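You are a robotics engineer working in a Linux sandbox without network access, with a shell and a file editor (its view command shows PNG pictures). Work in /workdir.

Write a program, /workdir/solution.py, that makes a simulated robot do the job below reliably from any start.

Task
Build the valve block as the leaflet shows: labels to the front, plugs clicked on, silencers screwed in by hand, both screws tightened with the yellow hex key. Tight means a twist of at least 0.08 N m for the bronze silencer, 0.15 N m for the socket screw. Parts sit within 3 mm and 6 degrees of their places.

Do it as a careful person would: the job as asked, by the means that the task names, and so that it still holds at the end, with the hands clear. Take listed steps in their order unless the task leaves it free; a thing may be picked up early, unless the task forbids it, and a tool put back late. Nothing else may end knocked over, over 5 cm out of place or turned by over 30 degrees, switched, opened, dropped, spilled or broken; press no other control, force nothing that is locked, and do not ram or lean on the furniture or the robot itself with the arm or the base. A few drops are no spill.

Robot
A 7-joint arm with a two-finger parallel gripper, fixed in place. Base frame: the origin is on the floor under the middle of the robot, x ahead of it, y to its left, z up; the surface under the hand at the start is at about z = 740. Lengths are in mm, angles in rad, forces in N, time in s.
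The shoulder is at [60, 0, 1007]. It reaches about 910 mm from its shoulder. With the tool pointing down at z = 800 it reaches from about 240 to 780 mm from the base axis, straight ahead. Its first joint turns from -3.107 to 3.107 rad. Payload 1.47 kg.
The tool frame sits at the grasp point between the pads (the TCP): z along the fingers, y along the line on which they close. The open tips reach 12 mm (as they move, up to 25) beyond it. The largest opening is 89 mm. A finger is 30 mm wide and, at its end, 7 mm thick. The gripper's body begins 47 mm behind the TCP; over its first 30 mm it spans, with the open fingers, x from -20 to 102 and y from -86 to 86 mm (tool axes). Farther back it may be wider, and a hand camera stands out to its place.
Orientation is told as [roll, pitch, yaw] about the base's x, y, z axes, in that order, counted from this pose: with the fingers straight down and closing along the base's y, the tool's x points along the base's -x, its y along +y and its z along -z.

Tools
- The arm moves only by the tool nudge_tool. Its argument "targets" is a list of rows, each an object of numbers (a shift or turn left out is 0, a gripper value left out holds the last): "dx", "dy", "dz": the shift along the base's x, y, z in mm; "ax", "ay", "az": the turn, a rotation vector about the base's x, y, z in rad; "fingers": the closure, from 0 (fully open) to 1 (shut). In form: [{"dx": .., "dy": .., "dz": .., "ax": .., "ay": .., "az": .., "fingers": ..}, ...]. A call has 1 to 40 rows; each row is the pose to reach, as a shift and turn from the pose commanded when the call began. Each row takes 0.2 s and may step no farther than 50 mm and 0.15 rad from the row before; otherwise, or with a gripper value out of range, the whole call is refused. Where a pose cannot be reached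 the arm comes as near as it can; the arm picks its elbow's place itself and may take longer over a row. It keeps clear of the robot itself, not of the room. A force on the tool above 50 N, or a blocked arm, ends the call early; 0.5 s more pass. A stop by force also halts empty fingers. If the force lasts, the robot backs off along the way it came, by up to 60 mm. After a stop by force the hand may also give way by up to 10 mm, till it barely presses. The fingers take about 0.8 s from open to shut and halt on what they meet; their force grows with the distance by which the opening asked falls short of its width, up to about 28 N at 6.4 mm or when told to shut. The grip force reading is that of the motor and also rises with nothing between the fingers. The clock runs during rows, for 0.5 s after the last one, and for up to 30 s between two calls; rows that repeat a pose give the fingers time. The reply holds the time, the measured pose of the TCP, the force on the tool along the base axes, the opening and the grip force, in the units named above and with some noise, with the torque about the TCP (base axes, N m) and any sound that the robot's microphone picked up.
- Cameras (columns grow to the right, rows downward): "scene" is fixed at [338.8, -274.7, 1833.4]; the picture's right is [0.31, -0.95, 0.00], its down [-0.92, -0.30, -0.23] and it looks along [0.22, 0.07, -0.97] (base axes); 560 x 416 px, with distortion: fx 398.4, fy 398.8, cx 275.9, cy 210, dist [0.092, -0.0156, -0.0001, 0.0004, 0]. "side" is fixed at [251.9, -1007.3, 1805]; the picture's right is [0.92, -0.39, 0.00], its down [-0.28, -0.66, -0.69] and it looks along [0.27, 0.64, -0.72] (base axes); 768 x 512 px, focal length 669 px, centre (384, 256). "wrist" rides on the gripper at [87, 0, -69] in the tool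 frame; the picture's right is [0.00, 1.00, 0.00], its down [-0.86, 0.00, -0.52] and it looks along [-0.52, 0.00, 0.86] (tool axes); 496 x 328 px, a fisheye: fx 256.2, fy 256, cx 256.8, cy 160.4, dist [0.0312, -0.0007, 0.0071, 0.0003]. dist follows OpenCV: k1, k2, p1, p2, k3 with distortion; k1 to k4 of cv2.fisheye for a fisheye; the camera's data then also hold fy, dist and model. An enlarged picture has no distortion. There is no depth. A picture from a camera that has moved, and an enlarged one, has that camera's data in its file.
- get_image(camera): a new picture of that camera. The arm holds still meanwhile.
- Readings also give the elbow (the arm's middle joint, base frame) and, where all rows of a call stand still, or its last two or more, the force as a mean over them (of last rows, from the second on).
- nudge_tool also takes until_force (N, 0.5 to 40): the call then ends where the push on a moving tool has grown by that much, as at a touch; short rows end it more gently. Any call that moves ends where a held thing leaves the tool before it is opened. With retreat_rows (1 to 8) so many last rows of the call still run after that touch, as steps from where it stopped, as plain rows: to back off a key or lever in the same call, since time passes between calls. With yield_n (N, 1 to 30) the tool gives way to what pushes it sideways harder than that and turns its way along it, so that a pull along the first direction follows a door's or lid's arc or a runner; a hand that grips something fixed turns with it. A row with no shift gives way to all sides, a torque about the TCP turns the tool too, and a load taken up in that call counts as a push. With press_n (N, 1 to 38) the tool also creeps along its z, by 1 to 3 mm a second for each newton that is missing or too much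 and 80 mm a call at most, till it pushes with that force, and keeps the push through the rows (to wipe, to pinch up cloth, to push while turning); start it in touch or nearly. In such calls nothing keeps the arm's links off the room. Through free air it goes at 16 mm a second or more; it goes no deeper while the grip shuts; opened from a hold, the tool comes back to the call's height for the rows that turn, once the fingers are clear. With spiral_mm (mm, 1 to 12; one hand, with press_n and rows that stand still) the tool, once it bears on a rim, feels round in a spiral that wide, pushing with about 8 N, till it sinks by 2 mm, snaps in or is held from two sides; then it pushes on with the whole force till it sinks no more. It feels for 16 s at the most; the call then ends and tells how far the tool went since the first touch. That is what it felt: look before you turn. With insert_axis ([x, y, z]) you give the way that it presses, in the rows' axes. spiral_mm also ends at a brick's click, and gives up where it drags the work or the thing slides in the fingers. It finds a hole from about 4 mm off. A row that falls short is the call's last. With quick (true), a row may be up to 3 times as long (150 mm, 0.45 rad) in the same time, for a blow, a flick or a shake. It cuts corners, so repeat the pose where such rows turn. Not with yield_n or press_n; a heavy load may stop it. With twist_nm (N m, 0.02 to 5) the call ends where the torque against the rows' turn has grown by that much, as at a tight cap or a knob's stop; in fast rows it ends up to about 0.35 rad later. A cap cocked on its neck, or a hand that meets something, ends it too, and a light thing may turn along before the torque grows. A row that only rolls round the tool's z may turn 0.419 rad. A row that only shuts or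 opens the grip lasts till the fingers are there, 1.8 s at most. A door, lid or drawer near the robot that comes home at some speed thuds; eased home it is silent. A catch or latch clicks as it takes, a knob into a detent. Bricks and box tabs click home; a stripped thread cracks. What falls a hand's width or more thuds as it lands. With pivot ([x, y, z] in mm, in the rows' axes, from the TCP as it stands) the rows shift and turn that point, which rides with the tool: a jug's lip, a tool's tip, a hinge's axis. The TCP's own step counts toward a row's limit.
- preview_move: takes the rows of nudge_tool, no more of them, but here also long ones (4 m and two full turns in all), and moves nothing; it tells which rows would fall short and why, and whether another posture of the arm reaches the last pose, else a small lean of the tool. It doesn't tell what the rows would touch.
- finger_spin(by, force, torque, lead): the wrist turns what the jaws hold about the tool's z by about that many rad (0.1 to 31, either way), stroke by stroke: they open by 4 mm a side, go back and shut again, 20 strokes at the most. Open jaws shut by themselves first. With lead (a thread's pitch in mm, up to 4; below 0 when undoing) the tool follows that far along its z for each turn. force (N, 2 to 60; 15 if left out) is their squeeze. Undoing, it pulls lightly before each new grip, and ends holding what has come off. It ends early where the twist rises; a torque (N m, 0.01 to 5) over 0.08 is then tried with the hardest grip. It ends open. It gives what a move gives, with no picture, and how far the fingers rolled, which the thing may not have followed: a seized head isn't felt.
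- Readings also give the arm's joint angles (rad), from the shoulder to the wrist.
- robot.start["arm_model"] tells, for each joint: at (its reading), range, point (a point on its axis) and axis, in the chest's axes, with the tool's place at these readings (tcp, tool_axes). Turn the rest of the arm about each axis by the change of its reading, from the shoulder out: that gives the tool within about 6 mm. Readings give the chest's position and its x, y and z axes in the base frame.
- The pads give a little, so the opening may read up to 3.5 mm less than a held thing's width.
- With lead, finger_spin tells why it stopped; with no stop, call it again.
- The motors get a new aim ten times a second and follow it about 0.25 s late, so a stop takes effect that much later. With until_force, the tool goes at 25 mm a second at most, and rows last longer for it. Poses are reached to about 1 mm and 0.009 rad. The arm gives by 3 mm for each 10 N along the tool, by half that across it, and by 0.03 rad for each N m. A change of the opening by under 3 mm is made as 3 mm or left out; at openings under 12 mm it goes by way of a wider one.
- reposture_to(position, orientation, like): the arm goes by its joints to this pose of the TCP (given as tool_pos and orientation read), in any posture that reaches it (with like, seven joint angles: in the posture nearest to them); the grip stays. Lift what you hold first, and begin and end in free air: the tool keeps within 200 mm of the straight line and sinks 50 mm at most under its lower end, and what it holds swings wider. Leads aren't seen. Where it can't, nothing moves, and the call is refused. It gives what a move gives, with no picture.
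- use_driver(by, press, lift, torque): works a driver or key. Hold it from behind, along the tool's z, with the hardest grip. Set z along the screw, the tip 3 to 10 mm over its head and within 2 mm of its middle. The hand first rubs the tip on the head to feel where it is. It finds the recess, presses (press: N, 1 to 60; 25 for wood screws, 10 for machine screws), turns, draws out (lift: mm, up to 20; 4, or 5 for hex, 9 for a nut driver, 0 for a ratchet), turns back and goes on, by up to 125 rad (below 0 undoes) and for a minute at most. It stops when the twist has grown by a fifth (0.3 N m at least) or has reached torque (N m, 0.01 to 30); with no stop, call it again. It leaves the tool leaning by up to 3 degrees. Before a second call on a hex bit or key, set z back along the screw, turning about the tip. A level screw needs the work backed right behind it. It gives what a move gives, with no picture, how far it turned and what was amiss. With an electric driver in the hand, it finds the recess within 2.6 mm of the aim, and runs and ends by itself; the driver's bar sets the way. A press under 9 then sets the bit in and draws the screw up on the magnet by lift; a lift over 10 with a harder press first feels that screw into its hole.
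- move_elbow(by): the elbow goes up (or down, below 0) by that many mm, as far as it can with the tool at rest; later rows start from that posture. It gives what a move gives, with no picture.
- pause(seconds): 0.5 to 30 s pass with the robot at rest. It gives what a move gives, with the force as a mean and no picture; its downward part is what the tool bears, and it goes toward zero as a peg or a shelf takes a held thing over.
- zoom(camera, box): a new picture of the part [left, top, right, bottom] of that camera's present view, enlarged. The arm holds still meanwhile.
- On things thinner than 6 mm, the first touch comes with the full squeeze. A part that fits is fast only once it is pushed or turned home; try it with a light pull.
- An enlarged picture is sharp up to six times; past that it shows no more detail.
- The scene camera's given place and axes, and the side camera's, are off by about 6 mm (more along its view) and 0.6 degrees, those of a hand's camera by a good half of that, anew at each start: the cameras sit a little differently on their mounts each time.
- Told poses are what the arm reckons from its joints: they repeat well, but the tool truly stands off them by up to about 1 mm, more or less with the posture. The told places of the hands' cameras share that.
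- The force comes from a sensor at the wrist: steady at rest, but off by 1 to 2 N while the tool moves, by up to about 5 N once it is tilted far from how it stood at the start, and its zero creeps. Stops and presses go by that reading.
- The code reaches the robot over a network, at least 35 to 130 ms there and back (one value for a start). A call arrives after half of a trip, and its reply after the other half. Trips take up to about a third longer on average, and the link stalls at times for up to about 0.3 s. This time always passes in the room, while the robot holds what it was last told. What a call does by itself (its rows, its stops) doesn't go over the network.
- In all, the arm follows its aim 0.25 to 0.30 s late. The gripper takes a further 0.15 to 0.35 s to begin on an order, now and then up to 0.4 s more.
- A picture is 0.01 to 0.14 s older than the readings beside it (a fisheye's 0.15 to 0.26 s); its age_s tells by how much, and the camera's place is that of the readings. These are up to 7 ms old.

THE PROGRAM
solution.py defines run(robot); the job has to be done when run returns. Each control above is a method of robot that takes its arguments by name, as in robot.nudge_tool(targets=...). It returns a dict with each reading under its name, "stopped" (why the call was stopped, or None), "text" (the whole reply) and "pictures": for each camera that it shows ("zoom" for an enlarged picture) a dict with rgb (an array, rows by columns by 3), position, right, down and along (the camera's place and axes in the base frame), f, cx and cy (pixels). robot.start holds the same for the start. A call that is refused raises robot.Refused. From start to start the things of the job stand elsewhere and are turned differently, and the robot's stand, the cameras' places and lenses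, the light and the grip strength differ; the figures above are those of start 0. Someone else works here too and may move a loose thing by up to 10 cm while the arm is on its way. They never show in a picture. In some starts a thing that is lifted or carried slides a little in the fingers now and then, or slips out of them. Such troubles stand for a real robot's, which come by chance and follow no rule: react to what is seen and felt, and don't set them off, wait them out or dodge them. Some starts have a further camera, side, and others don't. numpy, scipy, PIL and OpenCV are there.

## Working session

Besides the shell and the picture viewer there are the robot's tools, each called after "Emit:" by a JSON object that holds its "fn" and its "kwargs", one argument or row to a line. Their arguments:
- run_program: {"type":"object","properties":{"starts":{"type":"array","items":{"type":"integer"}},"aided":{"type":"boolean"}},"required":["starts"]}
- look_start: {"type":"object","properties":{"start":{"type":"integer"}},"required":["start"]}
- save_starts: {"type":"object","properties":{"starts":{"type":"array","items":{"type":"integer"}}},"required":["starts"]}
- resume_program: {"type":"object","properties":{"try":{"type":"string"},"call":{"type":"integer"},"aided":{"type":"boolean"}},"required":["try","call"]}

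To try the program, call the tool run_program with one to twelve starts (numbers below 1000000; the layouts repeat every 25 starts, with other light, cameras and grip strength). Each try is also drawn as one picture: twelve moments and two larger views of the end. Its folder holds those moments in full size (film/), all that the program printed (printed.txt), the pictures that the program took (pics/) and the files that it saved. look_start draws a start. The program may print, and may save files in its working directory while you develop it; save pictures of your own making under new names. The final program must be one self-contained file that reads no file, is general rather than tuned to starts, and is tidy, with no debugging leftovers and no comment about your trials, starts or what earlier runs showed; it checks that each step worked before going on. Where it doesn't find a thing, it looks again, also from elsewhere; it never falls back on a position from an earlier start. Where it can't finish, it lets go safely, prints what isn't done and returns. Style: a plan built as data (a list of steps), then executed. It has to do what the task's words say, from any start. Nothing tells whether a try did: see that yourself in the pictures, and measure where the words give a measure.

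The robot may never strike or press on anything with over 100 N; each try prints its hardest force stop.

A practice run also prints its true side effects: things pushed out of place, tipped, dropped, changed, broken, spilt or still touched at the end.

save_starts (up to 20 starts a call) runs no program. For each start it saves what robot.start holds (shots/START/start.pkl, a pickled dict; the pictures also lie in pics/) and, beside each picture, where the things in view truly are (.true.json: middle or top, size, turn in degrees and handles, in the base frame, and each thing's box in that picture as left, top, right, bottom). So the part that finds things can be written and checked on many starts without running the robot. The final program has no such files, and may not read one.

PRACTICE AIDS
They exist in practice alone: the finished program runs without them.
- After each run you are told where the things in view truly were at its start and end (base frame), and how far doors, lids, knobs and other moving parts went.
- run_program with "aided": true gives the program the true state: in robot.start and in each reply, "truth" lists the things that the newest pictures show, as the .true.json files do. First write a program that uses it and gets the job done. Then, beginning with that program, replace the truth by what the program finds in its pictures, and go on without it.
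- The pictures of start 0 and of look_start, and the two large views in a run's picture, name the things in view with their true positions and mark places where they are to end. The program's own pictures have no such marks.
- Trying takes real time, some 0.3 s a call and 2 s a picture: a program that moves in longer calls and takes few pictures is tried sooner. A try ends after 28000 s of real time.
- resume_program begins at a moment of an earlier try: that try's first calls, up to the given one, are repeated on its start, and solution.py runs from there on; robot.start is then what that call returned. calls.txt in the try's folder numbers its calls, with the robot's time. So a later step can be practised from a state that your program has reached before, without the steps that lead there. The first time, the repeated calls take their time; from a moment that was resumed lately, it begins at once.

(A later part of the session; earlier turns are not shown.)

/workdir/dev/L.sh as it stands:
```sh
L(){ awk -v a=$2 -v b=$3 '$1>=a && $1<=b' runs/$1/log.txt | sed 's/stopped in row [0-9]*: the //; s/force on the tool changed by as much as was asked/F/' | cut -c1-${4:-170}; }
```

Emit:
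{"fn": "run_program", "kwargs": {
  "starts": [347,323,312,322,300,301,302,304,306,307,308,315]
}}

```text
start 347: the program ran to its end; ended at 1967 s after 1216 calls; force stops 0; side effects: none; picture: runs/041_start347/film.png
truly, at the start (base frame, mm): air valve middle [866.0, 254.0, 760.0], turned -111.0 degrees; air valve middle [784.0, 212.0, 760.0], turned -88.0 degrees; air valve middle [770.0, 104.0, 760.0], turned -47.0 degrees; blanking block middle [623.0, 355.0, 757.0], turned 36.0 degrees; clamp bar middle [563.0, -153.0, 747.0], turned -70.0 degrees; indicator plug middle [604.0, 272.0, 753.0], turned -116.0 degrees; indicator plug middle [572.0, 214.0, 753.0], turned -123.0 degrees; indicator plug middle [546.0, 43.0, 753.0], turned -128.0 degrees; bronze silencer middle [644.0, -338.0, 778.0], turned -117.0 degrees; socket screw middle [606.0, -413.0, 761.0], turned -117.0 degrees; bronze silencer middle [625.0, -375.0, 778.0], turned -117.0 degrees; socket screw middle [587.0, -450.0, 761.0], turned -117.0 degrees
truly, at the end (base frame, mm): air valve middle [690.0, -96.0, 796.0], turned -90.0 degrees; air valve middle [690.0, -64.0, 796.0], turned -90.0 degrees; air valve middle [690.0, -32.0, 796.0], turned -90.0 degrees; blanking block middle [690.0, -128.0, 793.0], turned -90.0 degrees; clamp bar middle [677.0, -79.0, 817.0], turned -90.0 degrees; indicator plug middle [704.0, -96.0, 823.0], turned -90.0 degrees; indicator plug middle [704.0, -64.0, 823.0], turned -90.0 degrees; indicator plug middle [704.0, -32.0, 823.0], turned -90.0 degrees; bronze silencer middle [708.0, 22.0, 789.0], turned -112.0 degrees; socket screw middle [678.0, -2.0, 819.0], turned -8.0 degrees; bronze silencer middle [708.0, -182.0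, 789.0], turned -77.0 degrees; socket screw middle [678.0, -158.0, 820.0], turned -92.0 degrees
[378] start the left screw in its post: the fingers did not find the screw as it was seen
[386] start the left screw in its post: the fingers did not find the screw as it was seen
[394] start the left screw in its post: the fingers did not find the screw as it was seen
[407] start the left screw in its post: the screw slipped out of the fingers
[582] tighten the left screw with the key: the hex key slipped out of the fingers
[602] tighten the left screw with the key: the hex key has slid in the fingers
[606] tighten the left screw with the key: the hex key has slid in the fingers
[617] tighten the left screw with the key: the hex key has slid in the fingers
[628] tighten the left screw with the key: the hex key has slid in the fingers
[639] tighten the left screw with the key: the hex key has slid in the fingers
[650] tighten the left screw with the key: the hex key has slid in the fingers
[661] tighten the left screw with the key: the hex key has slid in the fingers
[925] tighten the left screw with the key: the hex key has slid in the fingers
[1177] put the key back: it found no way there; nothing moved
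[1212] done

start 323: the program ran to its end; ended at 1433 s after 698 calls; force stops 0; side effects: none; picture: runs/041_start323/film.png
truly, at the start (base frame, mm): air valve middle [787.0, 107.0, 760.0], turned -129.0 degrees; air valve middle [717.0, 138.0, 760.0], turned -107.0 degrees; air valve middle [655.0, 7.0, 760.0], turned -83.0 degrees; blanking block middle [565.0, 297.0, 757.0], turned -45.0 degrees; clamp bar middle [410.0, -188.0, 747.0], turned -164.0 degrees; indicator plug middle [598.0, 133.0, 753.0], turned -79.0 degrees; indicator plug middle [598.0, 74.0, 753.0], turned -85.0 degrees; indicator plug middle [504.0, -2.0, 753.0], turned -115.0 degrees; bronze silencer middle [449.0, -337.0, 778.0], turned -69.0 degrees; socket screw middle [479.0, -415.0, 761.0], turned -69.0 degrees; bronze silencer middle [464.0, -376.0, 778.0], turned -69.0 degrees; socket screw middle [495.0, -454.0, 761.0], turned -69.0 degrees
truly, at the end (base frame, mm): air valve middle [640.0, -195.0, 796.0], turned -90.0 degrees; air valve middle [641.0, -164.0, 796.0], turned -89.0 degrees; air valve middle [641.0, -131.0, 796.0], turned -90.0 degrees; blanking block middle [640.0, -228.0, 793.0], turned -90.0 degrees; clamp bar middle [628.0, -179.0, 817.0], turned 90.0 degrees; indicator plug middle [654.0, -195.0, 823.0], turned 90.0 degrees; indicator plug middle [655.0, -164.0, 823.0], turned 91.0 degrees; indicator plug middle [655.0, -131.0, 823.0], turned -89.0 degrees; bronze silencer middle [658.0, -78.0, 789.0], turned 150.0 degrees; socket screw middle [513.0, -415.0, 745.0], turned 3.0 degrees; bronze silencer middle [658.0, -282.0, 789.0], turned 46.0 degrees; socket screw middle [628.0, -102.0, 820.0], turned -1.0 degrees
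[34] start the left silencer in its port: the silencer slipped out of the fingers
[218] put a valve on station 3: the valve slipped out of the fingers
[405] start the left screw in its post: the screw slipped out of the fingers
[482] start the right screw in its post: the screw is not where it was
[512] start the right screw in its post: the screw is not where it was
[543] start the right screw in its post: the screw is not where it was
[561] start the right screw in its post: the screw is not where it was
[578] start the right screw in its post: the screw is not where it was
[609] start the right screw in its post: the screw is not where it was
[636] start the right screw in its post: the screw is not where it was
[669] start the right screw in its post: the screw is not where it was
[678] start the right screw in its post: the screw is not where it was
[695] start the right screw in its post: there is no way to get at the screw
[698] Not done from step 18 start the right screw in its post

start 312: the program ran to its end; ended at 1394 s after 766 calls; force stops 0; side effects: none; picture: runs/041_start312/film.png
truly, at the start (base frame, mm): air valve middle [698.0, 339.0, 760.0], turned -23.0 degrees; air valve middle [746.0, 254.0, 760.0], turned -84.0 degrees; air valve middle [742.0, 193.0, 760.0], turned -61.0 degrees; blanking block middle [590.0, 419.0, 757.0], turned 105.0 degrees; clamp bar middle [429.0, -239.0, 747.0], turned -100.0 degrees; indicator plug middle [551.0, 216.0, 753.0], turned -54.0 degrees; indicator plug middle [627.0, 245.0, 749.0], turned -74.0 degrees; indicator plug middle [545.0, 77.0, 753.0], turned -124.0 degrees; bronze silencer middle [602.0, -291.0, 778.0], turned -107.0 degrees; socket screw middle [578.0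, -371.0, 761.0], turned -107.0 degrees; bronze silencer middle [590.0, -331.0, 778.0], turned -107.0 degrees; socket screw middle [566.0, -411.0, 761.0], turned -107.0 degrees; t-handle hex key middle [731.0, -215.0, 801.0], turned -58.0 degrees; parts holder middle [584.0, -351.0, 753.0], turned -107.0 degrees; key holder middle [731.0, -215.0, 766.0], turned -58.0 degrees
truly, at the end (base frame, mm): air valve middle [640.0, -14.0, 796.0], turned -90.0 degrees; air valve middle [641.0, -46.0, 796.0], turned -90.0 degrees; air valve middle [640.0, 18.0, 796.0], turned -90.0 degrees; blanking block middle [640.0, -78.0, 793.0], turned -90.0 degrees; clamp bar middle [627.0, -29.0, 817.0], turned -90.0 degrees; indicator plug middle [654.0, -14.0, 823.0], turned -90.0 degrees; indicator plug middle [654.0, -46.0, 823.0], turned -89.0 degrees; indicator plug middle [654.0, 18.0, 823.0], turned -90.0 degrees; bronze silencer middle [658.0, 72.0, 789.0], turned -75.0 degrees; socket screw middle [628.0, 48.0, 819.0], turned -14.0 degrees; bronze silencer middle [658.0, -132.0, 789.0], turned -19.0 degrees; socket screw middle [628.0, -108.0, 820.0], turned -91.0 degrees; t-handle hex key middle [732.0, -215.0, 801.0], turned 122.0 degrees; key holder middle [731.0, -215.0, 766.0], turned -58.0 degrees; leaflet middle [903.0, -20.0, 873.0], turned -91.0 degrees
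[607] tighten the left screw with the key: the hex key slipped out of the fingers
[766] done

start 322: the program ran to its end; ended at 1544 s after 916 calls; force stops 0; side effects: none; picture: runs/041_start322/film.png
truly, at the start (base frame, mm): air valve middle [866.0, 255.0, 760.0], turned -111.0 degrees; air valve middle [784.0, 213.0, 760.0], turned -88.0 degrees; air valve middle [770.0, 104.0, 760.0], turned -47.0 degrees; blanking block middle [623.0, 355.0, 757.0], turned 36.0 degrees; clamp bar middle [563.0, -153.0, 747.0], turned -70.0 degrees; indicator plug middle [603.0, 273.0, 753.0], turned -116.0 degrees; indicator plug middle [572.0, 215.0, 753.0], turned -123.0 degrees; indicator plug middle [546.0, 43.0, 753.0], turned -128.0 degrees; bronze silencer middle [645.0, -338.0, 778.0], turned -117.0 degrees; socket screw middle [606.0, -413.0, 761.0], turned -117.0 degrees; bronze silencer middle [625.0, -375.0, 778.0], turned -117.0 degrees; socket screw middle [587.0, -450.0, 761.0], turned -117.0 degrees
truly, at the end (base frame, mm): air valve middle [691.0, -96.0, 796.0], turned -90.0 degrees; air valve middle [690.0, -64.0, 796.0], turned -90.0 degrees; air valve middle [690.0, -31.0, 796.0], turned -90.0 degrees; blanking block middle [690.0, -128.0, 793.0], turned -90.0 degrees; clamp bar middle [677.0, -80.0, 817.0], turned -90.0 degrees; indicator plug middle [705.0, -96.0, 823.0], turned -90.0 degrees; indicator plug middle [704.0, -31.0, 823.0], turned -90.0 degrees; indicator plug middle [704.0, -64.0, 823.0], turned 90.0 degrees; bronze silencer middle [708.0, 22.0, 789.0], turned -90.0 degrees; socket screw middle [678.0, -2.0, 819.0], turned -122.0 degrees; bronze silencer middle [708.0, -182.0, 789.0], turned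 -62.0 degrees; socket screw middle [678.0, -158.0, 820.0], turned -18.0 degrees
[254] put the blanking block on station 4: the blanking block is not where it was
[914] done

start 300: the program ran to its end; ended at 1305 s after 738 calls; force stops 0; side effects: none; picture: runs/041_start300/film.png
truly, at the start (base frame, mm): air valve middle [752.0, 191.0, 760.0], turned -117.0 degrees; air valve middle [770.0, 118.0, 760.0], turned -109.0 degrees; air valve middle [658.0, 73.0, 760.0], turned -76.0 degrees; blanking block middle [676.0, 314.0, 757.0], turned 173.0 degrees; clamp bar middle [390.0, -218.0, 747.0], turned 39.0 degrees; indicator plug middle [536.0, 89.0, 749.0], turned 167.0 degrees; indicator plug middle [698.0, 125.0, 753.0], turned -64.0 degrees; indicator plug middle [645.0, 10.0, 753.0], turned -99.0 degrees; bronze silencer middle [554.0, -422.0, 778.0], turned -101.0 degrees; socket screw middle [538.0, -505.0, 761.0], turned -101.0 degrees; bronze silencer middle [546.0, -463.0, 778.0], turned -101.0 degrees; socket screw middle [531.0, -546.0, 761.0], turned -101.0 degrees
truly, at the end (base frame, mm): air valve middle [641.0, -196.0, 796.0], turned -90.0 degrees; air valve middle [640.0, -163.0, 796.0], turned -90.0 degrees; air valve middle [640.0, -132.0, 796.0], turned -90.0 degrees; blanking block middle [640.0, -228.0, 793.0], turned -90.0 degrees; clamp bar middle [627.0, -180.0, 817.0], turned 90.0 degrees; indicator plug middle [655.0, -196.0, 824.0], turned 90.0 degrees; indicator plug middle [654.0, -163.0, 823.0], turned -90.0 degrees; indicator plug middle [654.0, -132.0, 823.0], turned 90.0 degrees; bronze silencer middle [658.0, -78.0, 789.0], turned -85.0 degrees; socket screw middle [628.0, -102.0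, 819.0], turned -34.0 degrees; bronze silencer middle [658.0, -282.0, 789.0], turned -21.0 degrees; socket screw middle [628.0, -258.0, 820.0], turned -151.0 degrees
[738] done

start 301: the program ran to its end; ended at 1346 s after 737 calls; force stops 0; side effects: none; picture: runs/041_start301/film.png
truly, at the start (base frame, mm): air valve middle [646.0, 142.0, 760.0], turned 2.0 degrees; air valve middle [666.0, 202.0, 760.0], turned -108.0 degrees; air valve middle [713.0, 131.0, 760.0], turned -57.0 degrees; blanking block middle [655.0, 315.0, 757.0], turned -142.0 degrees; clamp bar middle [402.0, -97.0, 747.0], turned -42.0 degrees; indicator plug middle [722.0, 285.0, 753.0], turned -64.0 degrees; indicator plug middle [585.0, 204.0, 749.0], turned 156.0 degrees; indicator plug middle [539.0, 39.0, 753.0], turned -124.0 degrees; bronze silencer middle [530.0, -317.0, 778.0], turned -107.0 degrees; socket screw middle [506.0, -397.0, 761.0], turned -107.0 degrees; bronze silencer middle [518.0, -357.0, 778.0], turned -107.0 degrees; socket screw middle [493.0, -437.0, 761.0], turned -107.0 degrees; t-handle hex key middle [662.0, -310.0, 801.0], turned -90.0 degrees; key holder middle [662.0, -310.0, 766.0], turned -90.0 degrees; leaflet middle [876.0, -36.0, 873.0], turned -96.0 degrees
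truly, at the end (base frame, mm): air valve middle [640.0, -63.0, 796.0], turned -90.0 degrees; air valve middle [641.0, -96.0, 796.0], turned -90.0 degrees; air valve middle [640.0, -32.0, 796.0], turned -90.0 degrees; blanking block middle [640.0, -128.0, 793.0], turned -91.0 degrees; clamp bar middle [627.0, -80.0, 817.0], turned -90.0 degrees; indicator plug middle [655.0, -96.0, 823.0], turned -90.0 degrees; indicator plug middle [654.0, -63.0, 823.0], turned 90.0 degrees; indicator plug middle [654.0, -32.0, 823.0], turned 90.0 degrees; bronze silencer middle [658.0, 22.0, 789.0], turned -77.0 degrees; socket screw middle [628.0, -2.0, 819.0], turned 48.0 degrees; bronze silencer middle [658.0, -182.0, 789.0], turned -55.0 degrees; socket screw middle [628.0, -158.0, 820.0], turned -106.0 degrees; t-handle hex key middle [662.0, -309.0, 801.0], turned -90.0 degrees; leaflet middle [876.0, -36.0, 873.0], turned -96.0 degrees
[737] done

start 302: the program ran to its end; ended at 1327 s after 713 calls; force stops 0; side effects: none; picture: runs/041_start302/film.png
truly, at the start (base frame, mm): air valve middle [683.0, 392.0, 760.0], turned -85.0 degrees; air valve middle [688.0, 276.0, 760.0], turned -123.0 degrees; air valve middle [739.0, 182.0, 760.0], turned -49.0 degrees; blanking block middle [566.0, 467.0, 757.0], turned 120.0 degrees; clamp bar middle [415.0, -136.0, 747.0], turned 30.0 degrees; indicator plug middle [525.0, 206.0, 749.0], turned 28.0 degrees; indicator plug middle [666.0, 221.0, 753.0], turned -99.0 degrees; indicator plug middle [501.0, 127.0, 753.0], turned -98.0 degrees; bronze silencer middle [578.0, -191.0, 778.0], turned -77.0 degrees; socket screw middle [597.0, -273.0, 761.0], turned -77.0 degrees; bronze silencer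 middle [588.0, -232.0, 778.0], turned -77.0 degrees; socket screw middle [606.0, -314.0, 761.0], turned -77.0 degrees; t-handle hex key middle [696.0, -216.0, 801.0], turned -111.0 degrees; parts holder middle [592.0, -253.0, 753.0], turned -77.0 degrees; key holder middle [696.0, -216.0, 766.0], turned -111.0 degrees
truly, at the end (base frame, mm): air valve middle [640.0, 4.0, 796.0], turned -90.0 degrees; air valve middle [640.0, 68.0, 796.0], turned -90.0 degrees; air valve middle [640.0, 37.0, 796.0], turned -90.0 degrees; blanking block middle [640.0, -28.0, 793.0], turned -90.0 degrees; clamp bar middle [627.0, 21.0, 817.0], turned 90.0 degrees; indicator plug middle [654.0, 4.0, 823.0], turned 90.0 degrees; indicator plug middle [654.0, 37.0, 823.0], turned -90.0 degrees; indicator plug middle [654.0, 68.0, 823.0], turned -90.0 degrees; bronze silencer middle [658.0, 122.0, 789.0], turned -55.0 degrees; socket screw middle [628.0, 98.0, 819.0], turned -9.0 degrees; bronze silencer middle [658.0, -82.0, 789.0], turned -26.0 degrees; socket screw middle [628.0, -58.0, 820.0], turned -82.0 degrees; t-handle hex key middle [694.0, -215.0, 801.0], turned -110.0 degrees; key holder middle [696.0, -216.0, 766.0], turned -111.0 degrees; parts holder middle [592.0, -253.0, 753.0], turned -77.0 degrees; leaflet middle [898.0, -67.0, 873.0], turned -86.0 degrees
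[155] put a valve on station 1: the valve slipped out of the fingers
[563] tighten the left screw with the key: the hex key has slid in the fingers
[713] done

start 304: the program ran to its end; ended at 1240 s after 690 calls; force stops 0; side effects: none; picture: runs/041_start304/film.png
truly, at the start (base frame, mm): air valve middle [770.0, 155.0, 760.0], turned -122.0 degrees; air valve middle [742.0, 206.0, 760.0], turned -85.0 degrees; air valve middle [664.0, 128.0, 760.0], turned -83.0 degrees; blanking block middle [522.0, 238.0, 757.0], turned -63.0 degrees; clamp bar middle [452.0, -20.0, 747.0], turned -69.0 degrees; indicator plug middle [540.0, 179.0, 749.0], turned 170.0 degrees; indicator plug middle [614.0, 213.0, 753.0], turned -114.0 degrees; indicator plug middle [699.0, 168.0, 753.0], turned -88.0 degrees; bronze silencer middle [534.0, -213.0, 778.0], turned -55.0 degrees; socket screw middle [582.0, -281.0, 761.0], turned -55.0 degrees; bronze silencer middle [558.0, -247.0, 778.0], turned -55.0 degrees; socket screw middle [606.0, -316.0, 761.0], turned -55.0 degrees
truly, at the end (base frame, mm): air valve middle [640.0, -64.0, 796.0], turned -90.0 degrees; air valve middle [640.0, -96.0, 796.0], turned -90.0 degrees; air valve middle [640.0, -32.0, 796.0], turned -90.0 degrees; blanking block middle [640.0, -128.0, 793.0], turned -90.0 degrees; clamp bar middle [627.0, -80.0, 817.0], turned -90.0 degrees; indicator plug middle [654.0, -64.0, 823.0], turned 90.0 degrees; indicator plug middle [654.0, -96.0, 823.0], turned 90.0 degrees; indicator plug middle [654.0, -32.0, 823.0], turned -90.0 degrees; bronze silencer middle [658.0, 22.0, 789.0], turned -49.0 degrees; socket screw middle [628.0, -2.0, 819.0], turned -19.0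 degrees; bronze silencer middle [658.0, -182.0, 789.0], turned -44.0 degrees; socket screw middle [628.0, -158.0, 820.0], turned -92.0 degrees; t-handle hex key middle [712.0, -273.0, 801.0], turned -70.0 degrees; parts holder middle [570.0, -264.0, 753.0], turned -55.0 degrees; key holder middle [711.0, -273.0, 766.0], turned -69.0 degrees
[690] done

start 306: the program ran to its end; ended at 1304 s after 752 calls; force stops 0; side effects: none; picture: runs/041_start306/film.png
truly, at the start (base frame, mm): air valve middle [658.0, 229.0, 760.0], turned -126.0 degrees; air valve middle [658.0, 172.0, 760.0], turned -97.0 degrees; air valve middle [732.0, 95.0, 760.0], turned -88.0 degrees; blanking block middle [609.0, 337.0, 757.0], turned 27.0 degrees; clamp bar middle [439.0, -105.0, 747.0], turned -47.0 degrees; indicator plug middle [505.0, 100.0, 749.0], turned 108.0 degrees; indicator plug middle [571.0, 131.0, 749.0], turned -17.0 degrees; indicator plug middle [470.0, 5.0, 753.0], turned -103.0 degrees; bronze silencer middle [511.0, -330.0, 778.0], turned -118.0 degrees; socket screw middle [472.0, -404.0, 761.0], turned -118.0 degrees; bronze silencer middle [491.0, -367.0, 778.0], turned -118.0 degrees; socket screw middle [452.0, -441.0, 761.0], turned -118.0 degrees
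truly, at the end (base frame, mm): air valve middle [641.0, -146.0, 796.0], turned -91.0 degrees; air valve middle [640.0, -114.0, 796.0], turned -91.0 degrees; air valve middle [640.0, -81.0, 796.0], turned -90.0 degrees; blanking block middle [640.0, -178.0, 793.0], turned -90.0 degrees; clamp bar middle [627.0, -130.0, 817.0], turned -90.0 degrees; indicator plug middle [655.0, -146.0, 823.0], turned 89.0 degrees; indicator plug middle [654.0, -114.0, 823.0], turned 89.0 degrees; indicator plug middle [654.0, -81.0, 823.0], turned -90.0 degrees; bronze silencer middle [658.0, -28.0, 789.0], turned -104.0 degrees; socket screw middle [628.0, -52.0, 819.0], turned -15.0 degrees; bronze silencer middle [658.0, -232.0, 789.0], turned -50.0 degrees; socket screw middle [628.0, -208.0, 820.0], turned -106.0 degrees; t-handle hex key middle [614.0, -347.0, 801.0], turned -126.0 degrees
[388] lay the clamp bar on its posts: the clamp bar is not on its seat
[752] done

start 307: the program ran to its end; ended at 1352 s after 750 calls; force stops 0; side effects: none; picture: runs/041_start307/film.png
truly, at the start (base frame, mm): air valve middle [657.0, 337.0, 760.0], turned -96.0 degrees; air valve middle [700.0, 290.0, 760.0], turned -89.0 degrees; air valve middle [670.0, 212.0, 760.0], turned 32.0 degrees; blanking block middle [645.0, 456.0, 757.0], turned 89.0 degrees; clamp bar middle [463.0, 30.0, 747.0], turned 44.0 degrees; indicator plug middle [728.0, 358.0, 753.0], turned -61.0 degrees; indicator plug middle [468.0, 165.0, 753.0], turned -83.0 degrees; indicator plug middle [548.0, 163.0, 753.0], turned -99.0 degrees; bronze silencer middle [484.0, -172.0, 778.0], turned -75.0 degrees; socket screw middle [505.0, -254.0, 761.0], turned -75.0 degrees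; bronze silencer middle [495.0, -213.0, 778.0], turned -75.0 degrees; socket screw middle [516.0, -294.0, 761.0], turned -75.0 degrees
truly, at the end (base frame, mm): air valve middle [639.0, 5.0, 796.0], turned -90.0 degrees; air valve middle [639.0, 37.0, 796.0], turned -90.0 degrees; air valve middle [639.0, 69.0, 796.0], turned -90.0 degrees; blanking block middle [640.0, -28.0, 793.0], turned -90.0 degrees; clamp bar middle [627.0, 20.0, 817.0], turned 90.0 degrees; indicator plug middle [653.0, 5.0, 823.0], turned -90.0 degrees; indicator plug middle [653.0, 69.0, 823.0], turned -90.0 degrees; indicator plug middle [653.0, 37.0, 823.0], turned 90.0 degrees; bronze silencer middle [658.0, 122.0, 789.0], turned -60.0 degrees; socket screw middle [628.0, 98.0, 819.0], turned 23.0 degrees; bronze silencer middle [658.0, -82.0, 789.0], turned -78.0 degrees; socket screw middle [628.0, -58.0, 820.0], turned -66.0 degrees; t-handle hex key middle [627.0, -181.0, 801.0], turned -103.0 degrees; key holder middle [629.0, -183.0, 766.0], turned -104.0 degrees; parts holder middle [500.0, -233.0, 753.0], turned -75.0 degrees
[750] done

start 308: the program ran to its end; ended at 1378 s after 742 calls; force stops 0; side effects: none; picture: runs/041_start308/film.png
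truly, at the start (base frame, mm): air valve middle [716.0, 289.0, 760.0], turned 124.0 degrees; air valve middle [791.0, 197.0, 760.0], turned -74.0 degrees; air valve middle [781.0, 122.0, 760.0], turned -99.0 degrees; blanking block middle [637.0, 380.0, 757.0], turned 146.0 degrees; clamp bar middle [432.0, -31.0, 747.0], turned 40.0 degrees; indicator plug middle [530.0, 207.0, 753.0], turned -106.0 degrees; indicator plug middle [509.0, 98.0, 753.0], turned -75.0 degrees; indicator plug middle [585.0, 136.0, 753.0], turned -94.0 degrees; bronze silencer middle [603.0, -321.0, 778.0], turned -106.0 degrees; socket screw middle [579.0, -401.0, 761.0], turned -106.0 degrees; bronze silencer middle [591.0, -361.0, 778.0], turned -106.0 degrees; socket screw middle [567.0, -442.0, 761.0], turned -106.0 degrees; parts holder middle [585.0, -381.0, 753.0], turned -106.0 degrees; t-handle hex key middle [711.0, -305.0, 801.0], turned -96.0 degrees; key holder middle [711.0, -305.0, 766.0], turned -96.0 degrees
truly, at the end (base frame, mm): air valve middle [640.0, -32.0, 796.0], turned -90.0 degrees; air valve middle [641.0, -96.0, 796.0], turned -90.0 degrees; air valve middle [640.0, -64.0, 796.0], turned -90.0 degrees; blanking block middle [640.0, -128.0, 793.0], turned -90.0 degrees; clamp bar middle [627.0, -80.0, 817.0], turned 90.0 degrees; indicator plug middle [655.0, -96.0, 823.0], turned 90.0 degrees; indicator plug middle [654.0, -32.0, 823.0], turned -90.0 degrees; indicator plug middle [654.0, -64.0, 823.0], turned 90.0 degrees; bronze silencer middle [658.0, 22.0, 789.0], turned -78.0 degrees; socket screw middle [628.0, -2.0, 819.0], turned 13.0 degrees; bronze silencer middle [658.0, -182.0, 789.0], turned -62.0 degrees; socket screw middle [628.0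, -158.0, 820.0], turned -113.0 degrees; t-handle hex key middle [710.0, -306.0, 801.0], turned -97.0 degrees
[742] done

start 315: the program ran to its end; ended at 1475 s after 852 calls; force stops 0; side effects: none; picture: runs/041_start315/film.png
truly, at the start (base frame, mm): air valve middle [669.0, 177.0, 760.0], turned -93.0 degrees; air valve middle [758.0, 95.0, 760.0], turned -100.0 degrees; air valve middle [682.0, 25.0, 760.0], turned 12.0 degrees; blanking block middle [680.0, 297.0, 757.0], turned 123.0 degrees; clamp bar middle [456.0, -55.0, 747.0], turned 156.0 degrees; indicator plug middle [596.0, 144.0, 753.0], turned -106.0 degrees; indicator plug middle [547.0, 125.0, 753.0], turned -112.0 degrees; indicator plug middle [733.0, 23.0, 753.0], turned -79.0 degrees; bronze silencer middle [522.0, -313.0, 778.0], turned -64.0 degrees; socket screw middle [558.0, -389.0, 761.0], turned -64.0 degrees; bronze silencer middle [540.0, -351.0, 778.0], turned -64.0 degrees; socket screw middle [577.0, -427.0, 761.0], turned -64.0 degrees
truly, at the end (base frame, mm): air valve middle [640.0, -196.0, 796.0], turned -90.0 degrees; air valve middle [640.0, -164.0, 796.0], turned -90.0 degrees; air valve middle [640.0, -132.0, 796.0], turned -90.0 degrees; blanking block middle [640.0, -228.0, 793.0], turned -90.0 degrees; clamp bar middle [627.0, -180.0, 817.0], turned 90.0 degrees; indicator plug middle [654.0, -196.0, 823.0], turned 90.0 degrees; indicator plug middle [654.0, -164.0, 823.0], turned 90.0 degrees; indicator plug middle [654.0, -132.0, 823.0], turned -90.0 degrees; bronze silencer middle [658.0, -78.0, 789.0], turned -116.0 degrees; socket screw middle [628.0, -102.0, 819.0], turned -4.0 degrees; bronze silencer middle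 [658.0, -282.0, 789.0], turned 61.0 degrees; socket screw middle [628.0, -258.0, 819.0], turned -80.0 degrees
[746] tighten the right screw with the key: the hex key slipped out of the fingers
[780] tighten the right screw with the key: it found no way there; nothing moved
[818] put the key back: it found no way there; nothing moved
[822] put the key back: the hand did not get there: it is out of reach
[824] put the key back: the hand did not get there: it is out of reach
[826] put the key back: the hand did not get there: it is out of reach
[828] put the key back: the hand did not get there: it is out of reach
[830] put the key back: the hand did not get there: it is out of reach
[832] put the key back: the hand did not get there: it is out of reach
[834] put the key back: the hand did not get there: it is out of reach
[836] put the key back: the hand did not get there: it is out of reach
[838] put the key back: the hand did not get there: it is out of reach
[847] Not done from step 22 put the key back
```

```bash
cd /workdir; . dev/L.sh; L 041_start315 735 860 210 | grep -v " base \| over " | awk '$3!="wind" || NR%5==0'; echo; L 041_start323 395 700 200 | grep -v " base \| over \| wind "
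```

```text
 735 1313.8 eased 4.684 0.014 [ 0.8 -0.5  3.6]
 736 1315.6 seek 0.951 0.070 [-1.4 -1.7 -1.6] None
 737 1316.7 eased 1.327 -0.012 [-1.  -1.6 -2.1]
 744 1323.8 tip -0.350 14.123
 744 1323.8 held 1 [10.52 -5.96 -6.69][-0.009 -0.075 -0.046] P(a2529 s0.95 p0.89 e0.28 m77) P(a2415 s1.00 p0.99 e0.92 m399)
 745 1333.1 >> held thing left the tool
 746 1334.1 !! tighten the right screw with the key: the hex key slipped out of the fingers
 771 1370.3 noticed hex key <[ 627.9 -259.6  827.5] yaw 1.27 zz 0.99> P(a2183 s1.00 p0.92 e0.83 m369)
 774 1377.7 examined hex key <[ 627.5 -259.2  827.5] yaw 1.27 zz 0.99> P(a1664 s1.00 p0.96 e0.78 m304) [(12, 1)]
 774 1377.7 pick hex key <[ 627.4 -259.5  827.4] yaw 1.27 zz 0.99> 16 <[  8.    0.  110.8] yaw 0.00 zz -0.87> None
 777 1384.5 before closing P(a1367 s1.00 p0.93 e0.82 m320) 3.235
 779 1387.6 REFUSED reposture_to it found no way there; nothing moved
 780 1390.5 REFUSED reposture_to it found no way there; nothing moved
 780 1390.5 !! tighten the right screw with the key: it found no way there; nothing moved
 784 1394.8 tip 0.040 109.095
 784 1394.8 held 0 [-0.42  0.01  0.02][-0.001  0.004 -0.001] P(a911 s0.69 p0.86 e0.57 m94) P(a911 s0.69 p0.86 e0.57 m94)
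 788 1401.1 rim 0.150 F
 791 1403.2 tip -0.005 107.305
 791 1403.2 held 0 [ 0.21  0.03 -0.  ][-0.001 -0.002 -0.003] P(a825 s0.62 p0.87 e0.64 m119) P(a825 s0.62 p0.87 e0.64 m119)
 794 1408.0 tap [0. 0. 0.] [ 0.55 -0.76  3.22] [ 1.  -0.4  0.8]
 795 1409.9 pushed [ 0.54 -0.77  3.23] [ 1.1 -0.3  0.7]
 796 1411.7 seek -0.073 0.235 [ 2.1 -0.5 -0.1] None
 797 1412.7 eased -0.273 0.087 [ 1.4 -0.3 -0.3]
 799 1415.2 wind 0.186 -0.046 [0.2 0.4 1.2] torque grew by the amount asked
 804 1420.3 wind 0.586 0.110 [ 2.1 -1.3 -0.7] None
 809 1425.4 wind 0.986 0.225 [ 3.9 -1.2 -1.2] None
 817 1432.3 measured screw [-0.07 -0.33  0.01] [-0.11 -0.02  0.16][ 0.    -0.    -0.001] P(a178 s1.00 p0.67 e0.95 m75)
 817 1432.3 ==== step 22 put the key back cpu 133
 817 1432.3 REFUSED reposture_to it found no way there; nothing moved
 818 1435.8 REFUSED reposture_to it found no way there; nothing moved
 818 1435.8 !! put the key back: it found no way there; nothing moved
 818 1435.8 REFUSED reposture_to it found no way there; nothing moved
 822 1443.0 >> out of reach, approached as far as the arm can: row 1 (row 1: the arm is stretched; short by 7.0 mm and 0.0 rad)
 822 1443.0 !! put the key back: the hand did not get there: it is out of reach
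 824 1445.1 >> out of reach, approached as far as the arm can: row 1 (row 1: the arm is stretched; short by 7.0 mm and 0.0 rad)
 824 1445.1 !! put the key back: the hand did not get there: it is out of reach
 826 1447.2 >> out of reach, approached as far as the arm can: row 1 (row 1: the arm is stretched; short by 7.0 mm and 0.0 rad)
 826 1447.2 !! put the key back: the hand did not get there: it is out of reach
 828 1449.2 >> out of reach, approached as far as the arm can: row 1 (row 1: the arm is stretched; short by 7.0 mm and 0.0 rad)
 828 1449.2 !! put the key back: the hand did not get there: it is out of reach
 830 1451.0 >> out of reach, approached as far as the arm can: row 1 (row 1: the arm is stretched; short by 7.0 mm and 0.0 rad)
 830 1451.0 !! put the key back: the hand did not get there: it is out of reach
 832 1452.9 >> out of reach, approached as far as the arm can: row 1 (row 1: the arm is stretched; short by 7.0 mm and 0.0 rad)
 832 1452.9 !! put the key back: the hand did not get there: it is out of reach
 834 1454.8 >> out of reach, approached as far as the arm can: row 1 (row 1: the arm is stretched; short by 7.0 mm and 0.0 rad)
 834 1454.8 !! put the key back: the hand did not get there: it is out of reach
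 836 1456.7 >> out of reach, approached as far as the arm can: row 1 (row 1: the arm is stretched; short by 7.0 mm and 0.0 rad)
 836 1456.7 !! put the key back: the hand did not get there: it is out of reach
 838 1458.7 >> out of reach, approached as far as the arm can: row 1 (row 1: the arm is stretched; short by 7.0 mm and 0.0 rad)
 838 1458.7 !! put the key back: the hand did not get there: it is out of reach
 840 1460.8 >> out of reach, approached as far as the arm can: row 1 (row 1: the arm is stretched; short by 7.0 mm and 0.0 rad)
 847 1475.1 !! Not done from step 22 put the key back

 396  764.5 measured clamp bar [0.07 0.03 0.01] [-0.58  0.6   0.16][-0.007 -0.003  0.005] P(a4305 s1.00 p1.00 e0.98 m941)
 396  764.5 ==== step 16 start the left screw in its post cpu 109
 399  769.0 examined screw <[ 478.8 -415.8  766. ] yaw -3.02 zz 1.00> P(a178 s1.00 p0.99 e0.99 m91) [(1, 0), (1, 0), (1, 0)]
 399  769.0 pick screw <[ 478.8 -415.8  766. ] yaw 2.95 zz 1.00> 13 <[ 0.  0. 27.] yaw 1.57 zz -1.00> None
 402  774.0 before closing P(a182 s1.00 p0.99 e0.97 m89) 0.103
 404  777.0 >> held thing left the tool
 405  778.0 !! start the left screw in its post: the screw slipped out of the fingers
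 411  789.5 noticed screw <[ 602.3 -228.8  752.3] yaw -0.38 zz 0.15> P(a84 s0.45 p0.74 e0.87 m30)
 413  816.0 examined screw <[ 494.3 -454.9  766.1] yaw -0.13 zz 1.00> P(a178 s1.00 p0.98 e0.98 m90) [(0, 0), (0, 0), (1, 0)]
 413  816.0 pick screw <[ 494.3 -454.9  766.1] yaw 2.95 zz 1.00> 13 <[ 0.  0. 27.] yaw 1.57 zz -1.00> None
 416  821.0 before closing P(a182 s1.00 p0.98 e0.98 m89) 0.037
 420  831.7 held 1 [-0.73 -0.1  -0.52][-0.011 -0.075 -0.003] P(a231 s0.97 p0.92 e0.46 m11) P(a223 s0.97 p0.96 e0.71 m63)
 423  836.4 rim 3.538 None
 424  836.4 held 0 [-0.01 -0.01 -0.03][0.001 0.007 0.   ] P(a224 s0.97 p0.94 e0.71 m62) P(a224 s0.97 p0.94 e0.71 m62)
 427  842.2 tap [0. 0. 0.] [0.13 0.65 9.28] [ 0.  -0.4  0.3]
 427  842.2 home 9.287 False
 432  851.2 measured screw [ 0.44  0.99 -0.01] [ 1.98  0.14 -0.3 ][-0.001  0.    -0.004] P(a195 s1.00 p0.68 e0.98 m82)
 432  851.2 ==== step 17 run the left screw down cpu 141
 435  857.0 measured screw [ 0.38  0.8  -0.02] [-0.06 -0.29  5.82][ 0.    -0.001  0.002] P(a195 s1.00 p0.87 e0.92 m79)
 475  956.9 measured screw [ 0.34  0.68 -0.  ] [-0.04 -0.18  0.87][ 0.    -0.001  0.004] P(a181 s1.00 p0.81 e0.97 m83)
 475  956.9 ==== step 18 start the right screw in its post cpu 142
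 482  987.4 !! start the right screw in its post: the screw is not where it was
 506 1023.1 noticed screw <[ 689.3 -146.3  757. ] yaw -0.21 zz 1.00> P(a162 s1.00 p0.76 e0.71 m29)
 512 1050.3 !! start the right screw in its post: the screw is not where it was
 536 1086.3 noticed screw <[ 683.2 -183.1  763. ] yaw -0.04 zz 1.00> P(a119 s1.00 p0.74 e0.60 m12)
 543 1113.7 !! start the right screw in its post: the screw is not where it was
 555 1136.2 noticed screw <[478.5 452.5 746.3] yaw 1.63 zz 0.15> P(a262 s1.00 p0.97 e0.47 m19)
 561 1146.7 !! start the right screw in its post: the screw is not where it was
 571 1164.8 noticed screw <[851.   59.6 746.3] yaw 1.45 zz 0.15> P(a179 s1.00 p0.64 e0.69 m39)
 578 1178.8 !! start the right screw in its post: the screw is not where it was
 602 1211.1 noticed screw <[ 690.4 -184.2  752.3] yaw -0.10 zz 0.15> P(a123 s1.00 p0.75 e0.60 m16)
 609 1234.5 !! start the right screw in its post: the screw is not where it was
 629 1266.0 noticed screw <[ 688.3 -217.2  752.3] yaw -0.11 zz 0.15> P(a199 s1.00 p0.74 e0.62 m30)
 636 1284.8 !! start the right screw in its post: the screw is not where it was
 662 1327.3 noticed screw <[688.9 -88.9 752.3] yaw -3.14 zz 0.15> P(a123 s0.51 p0.63 e0.78 m33)
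 669 1345.6 !! start the right screw in its post: the screw is not where it was
 672 1352.1 noticed screw <[ 481.  -323.4  746.3] yaw 0.54 zz 0.15> P(a255 s1.00 p0.74 e0.59 m36)
 678 1364.8 !! start the right screw in its post: the screw is not where it was
 685 1374.9 noticed screw <[ 513.7 -412.3  746.3] yaw -2.63 zz 0.15> P(a195 s1.00 p0.83 e0.61 m32)
 688 1385.2 examined screw <[ 514.7 -418.6  746.3] yaw 0.70 zz 0.15> P(a67 s1.00 p0.99 e0.93 m44) [(3, 0), (30, 39), (34, 36), (37, 35), (39, 16)]
 691 1408.1 examined screw <[ 517.  -420.5  748. ] yaw -0.10 zz -1.00> P(a214 s1.00 p0.99 e0.60 m38) [(0, 28), (1, 28)]
 695 1419.1 examined screw <[ 508.1 -408.5  748.1] yaw 0.70 zz -1.00> P(a189 s1.00 p1.00 e0.54 m17) [(0, 0), (5, 0)]
 695 1419.1 !! start the right screw in its post: there is no way to get at the screw
 698 1433.4 !! Not done from step 18 start the right screw in its post
```

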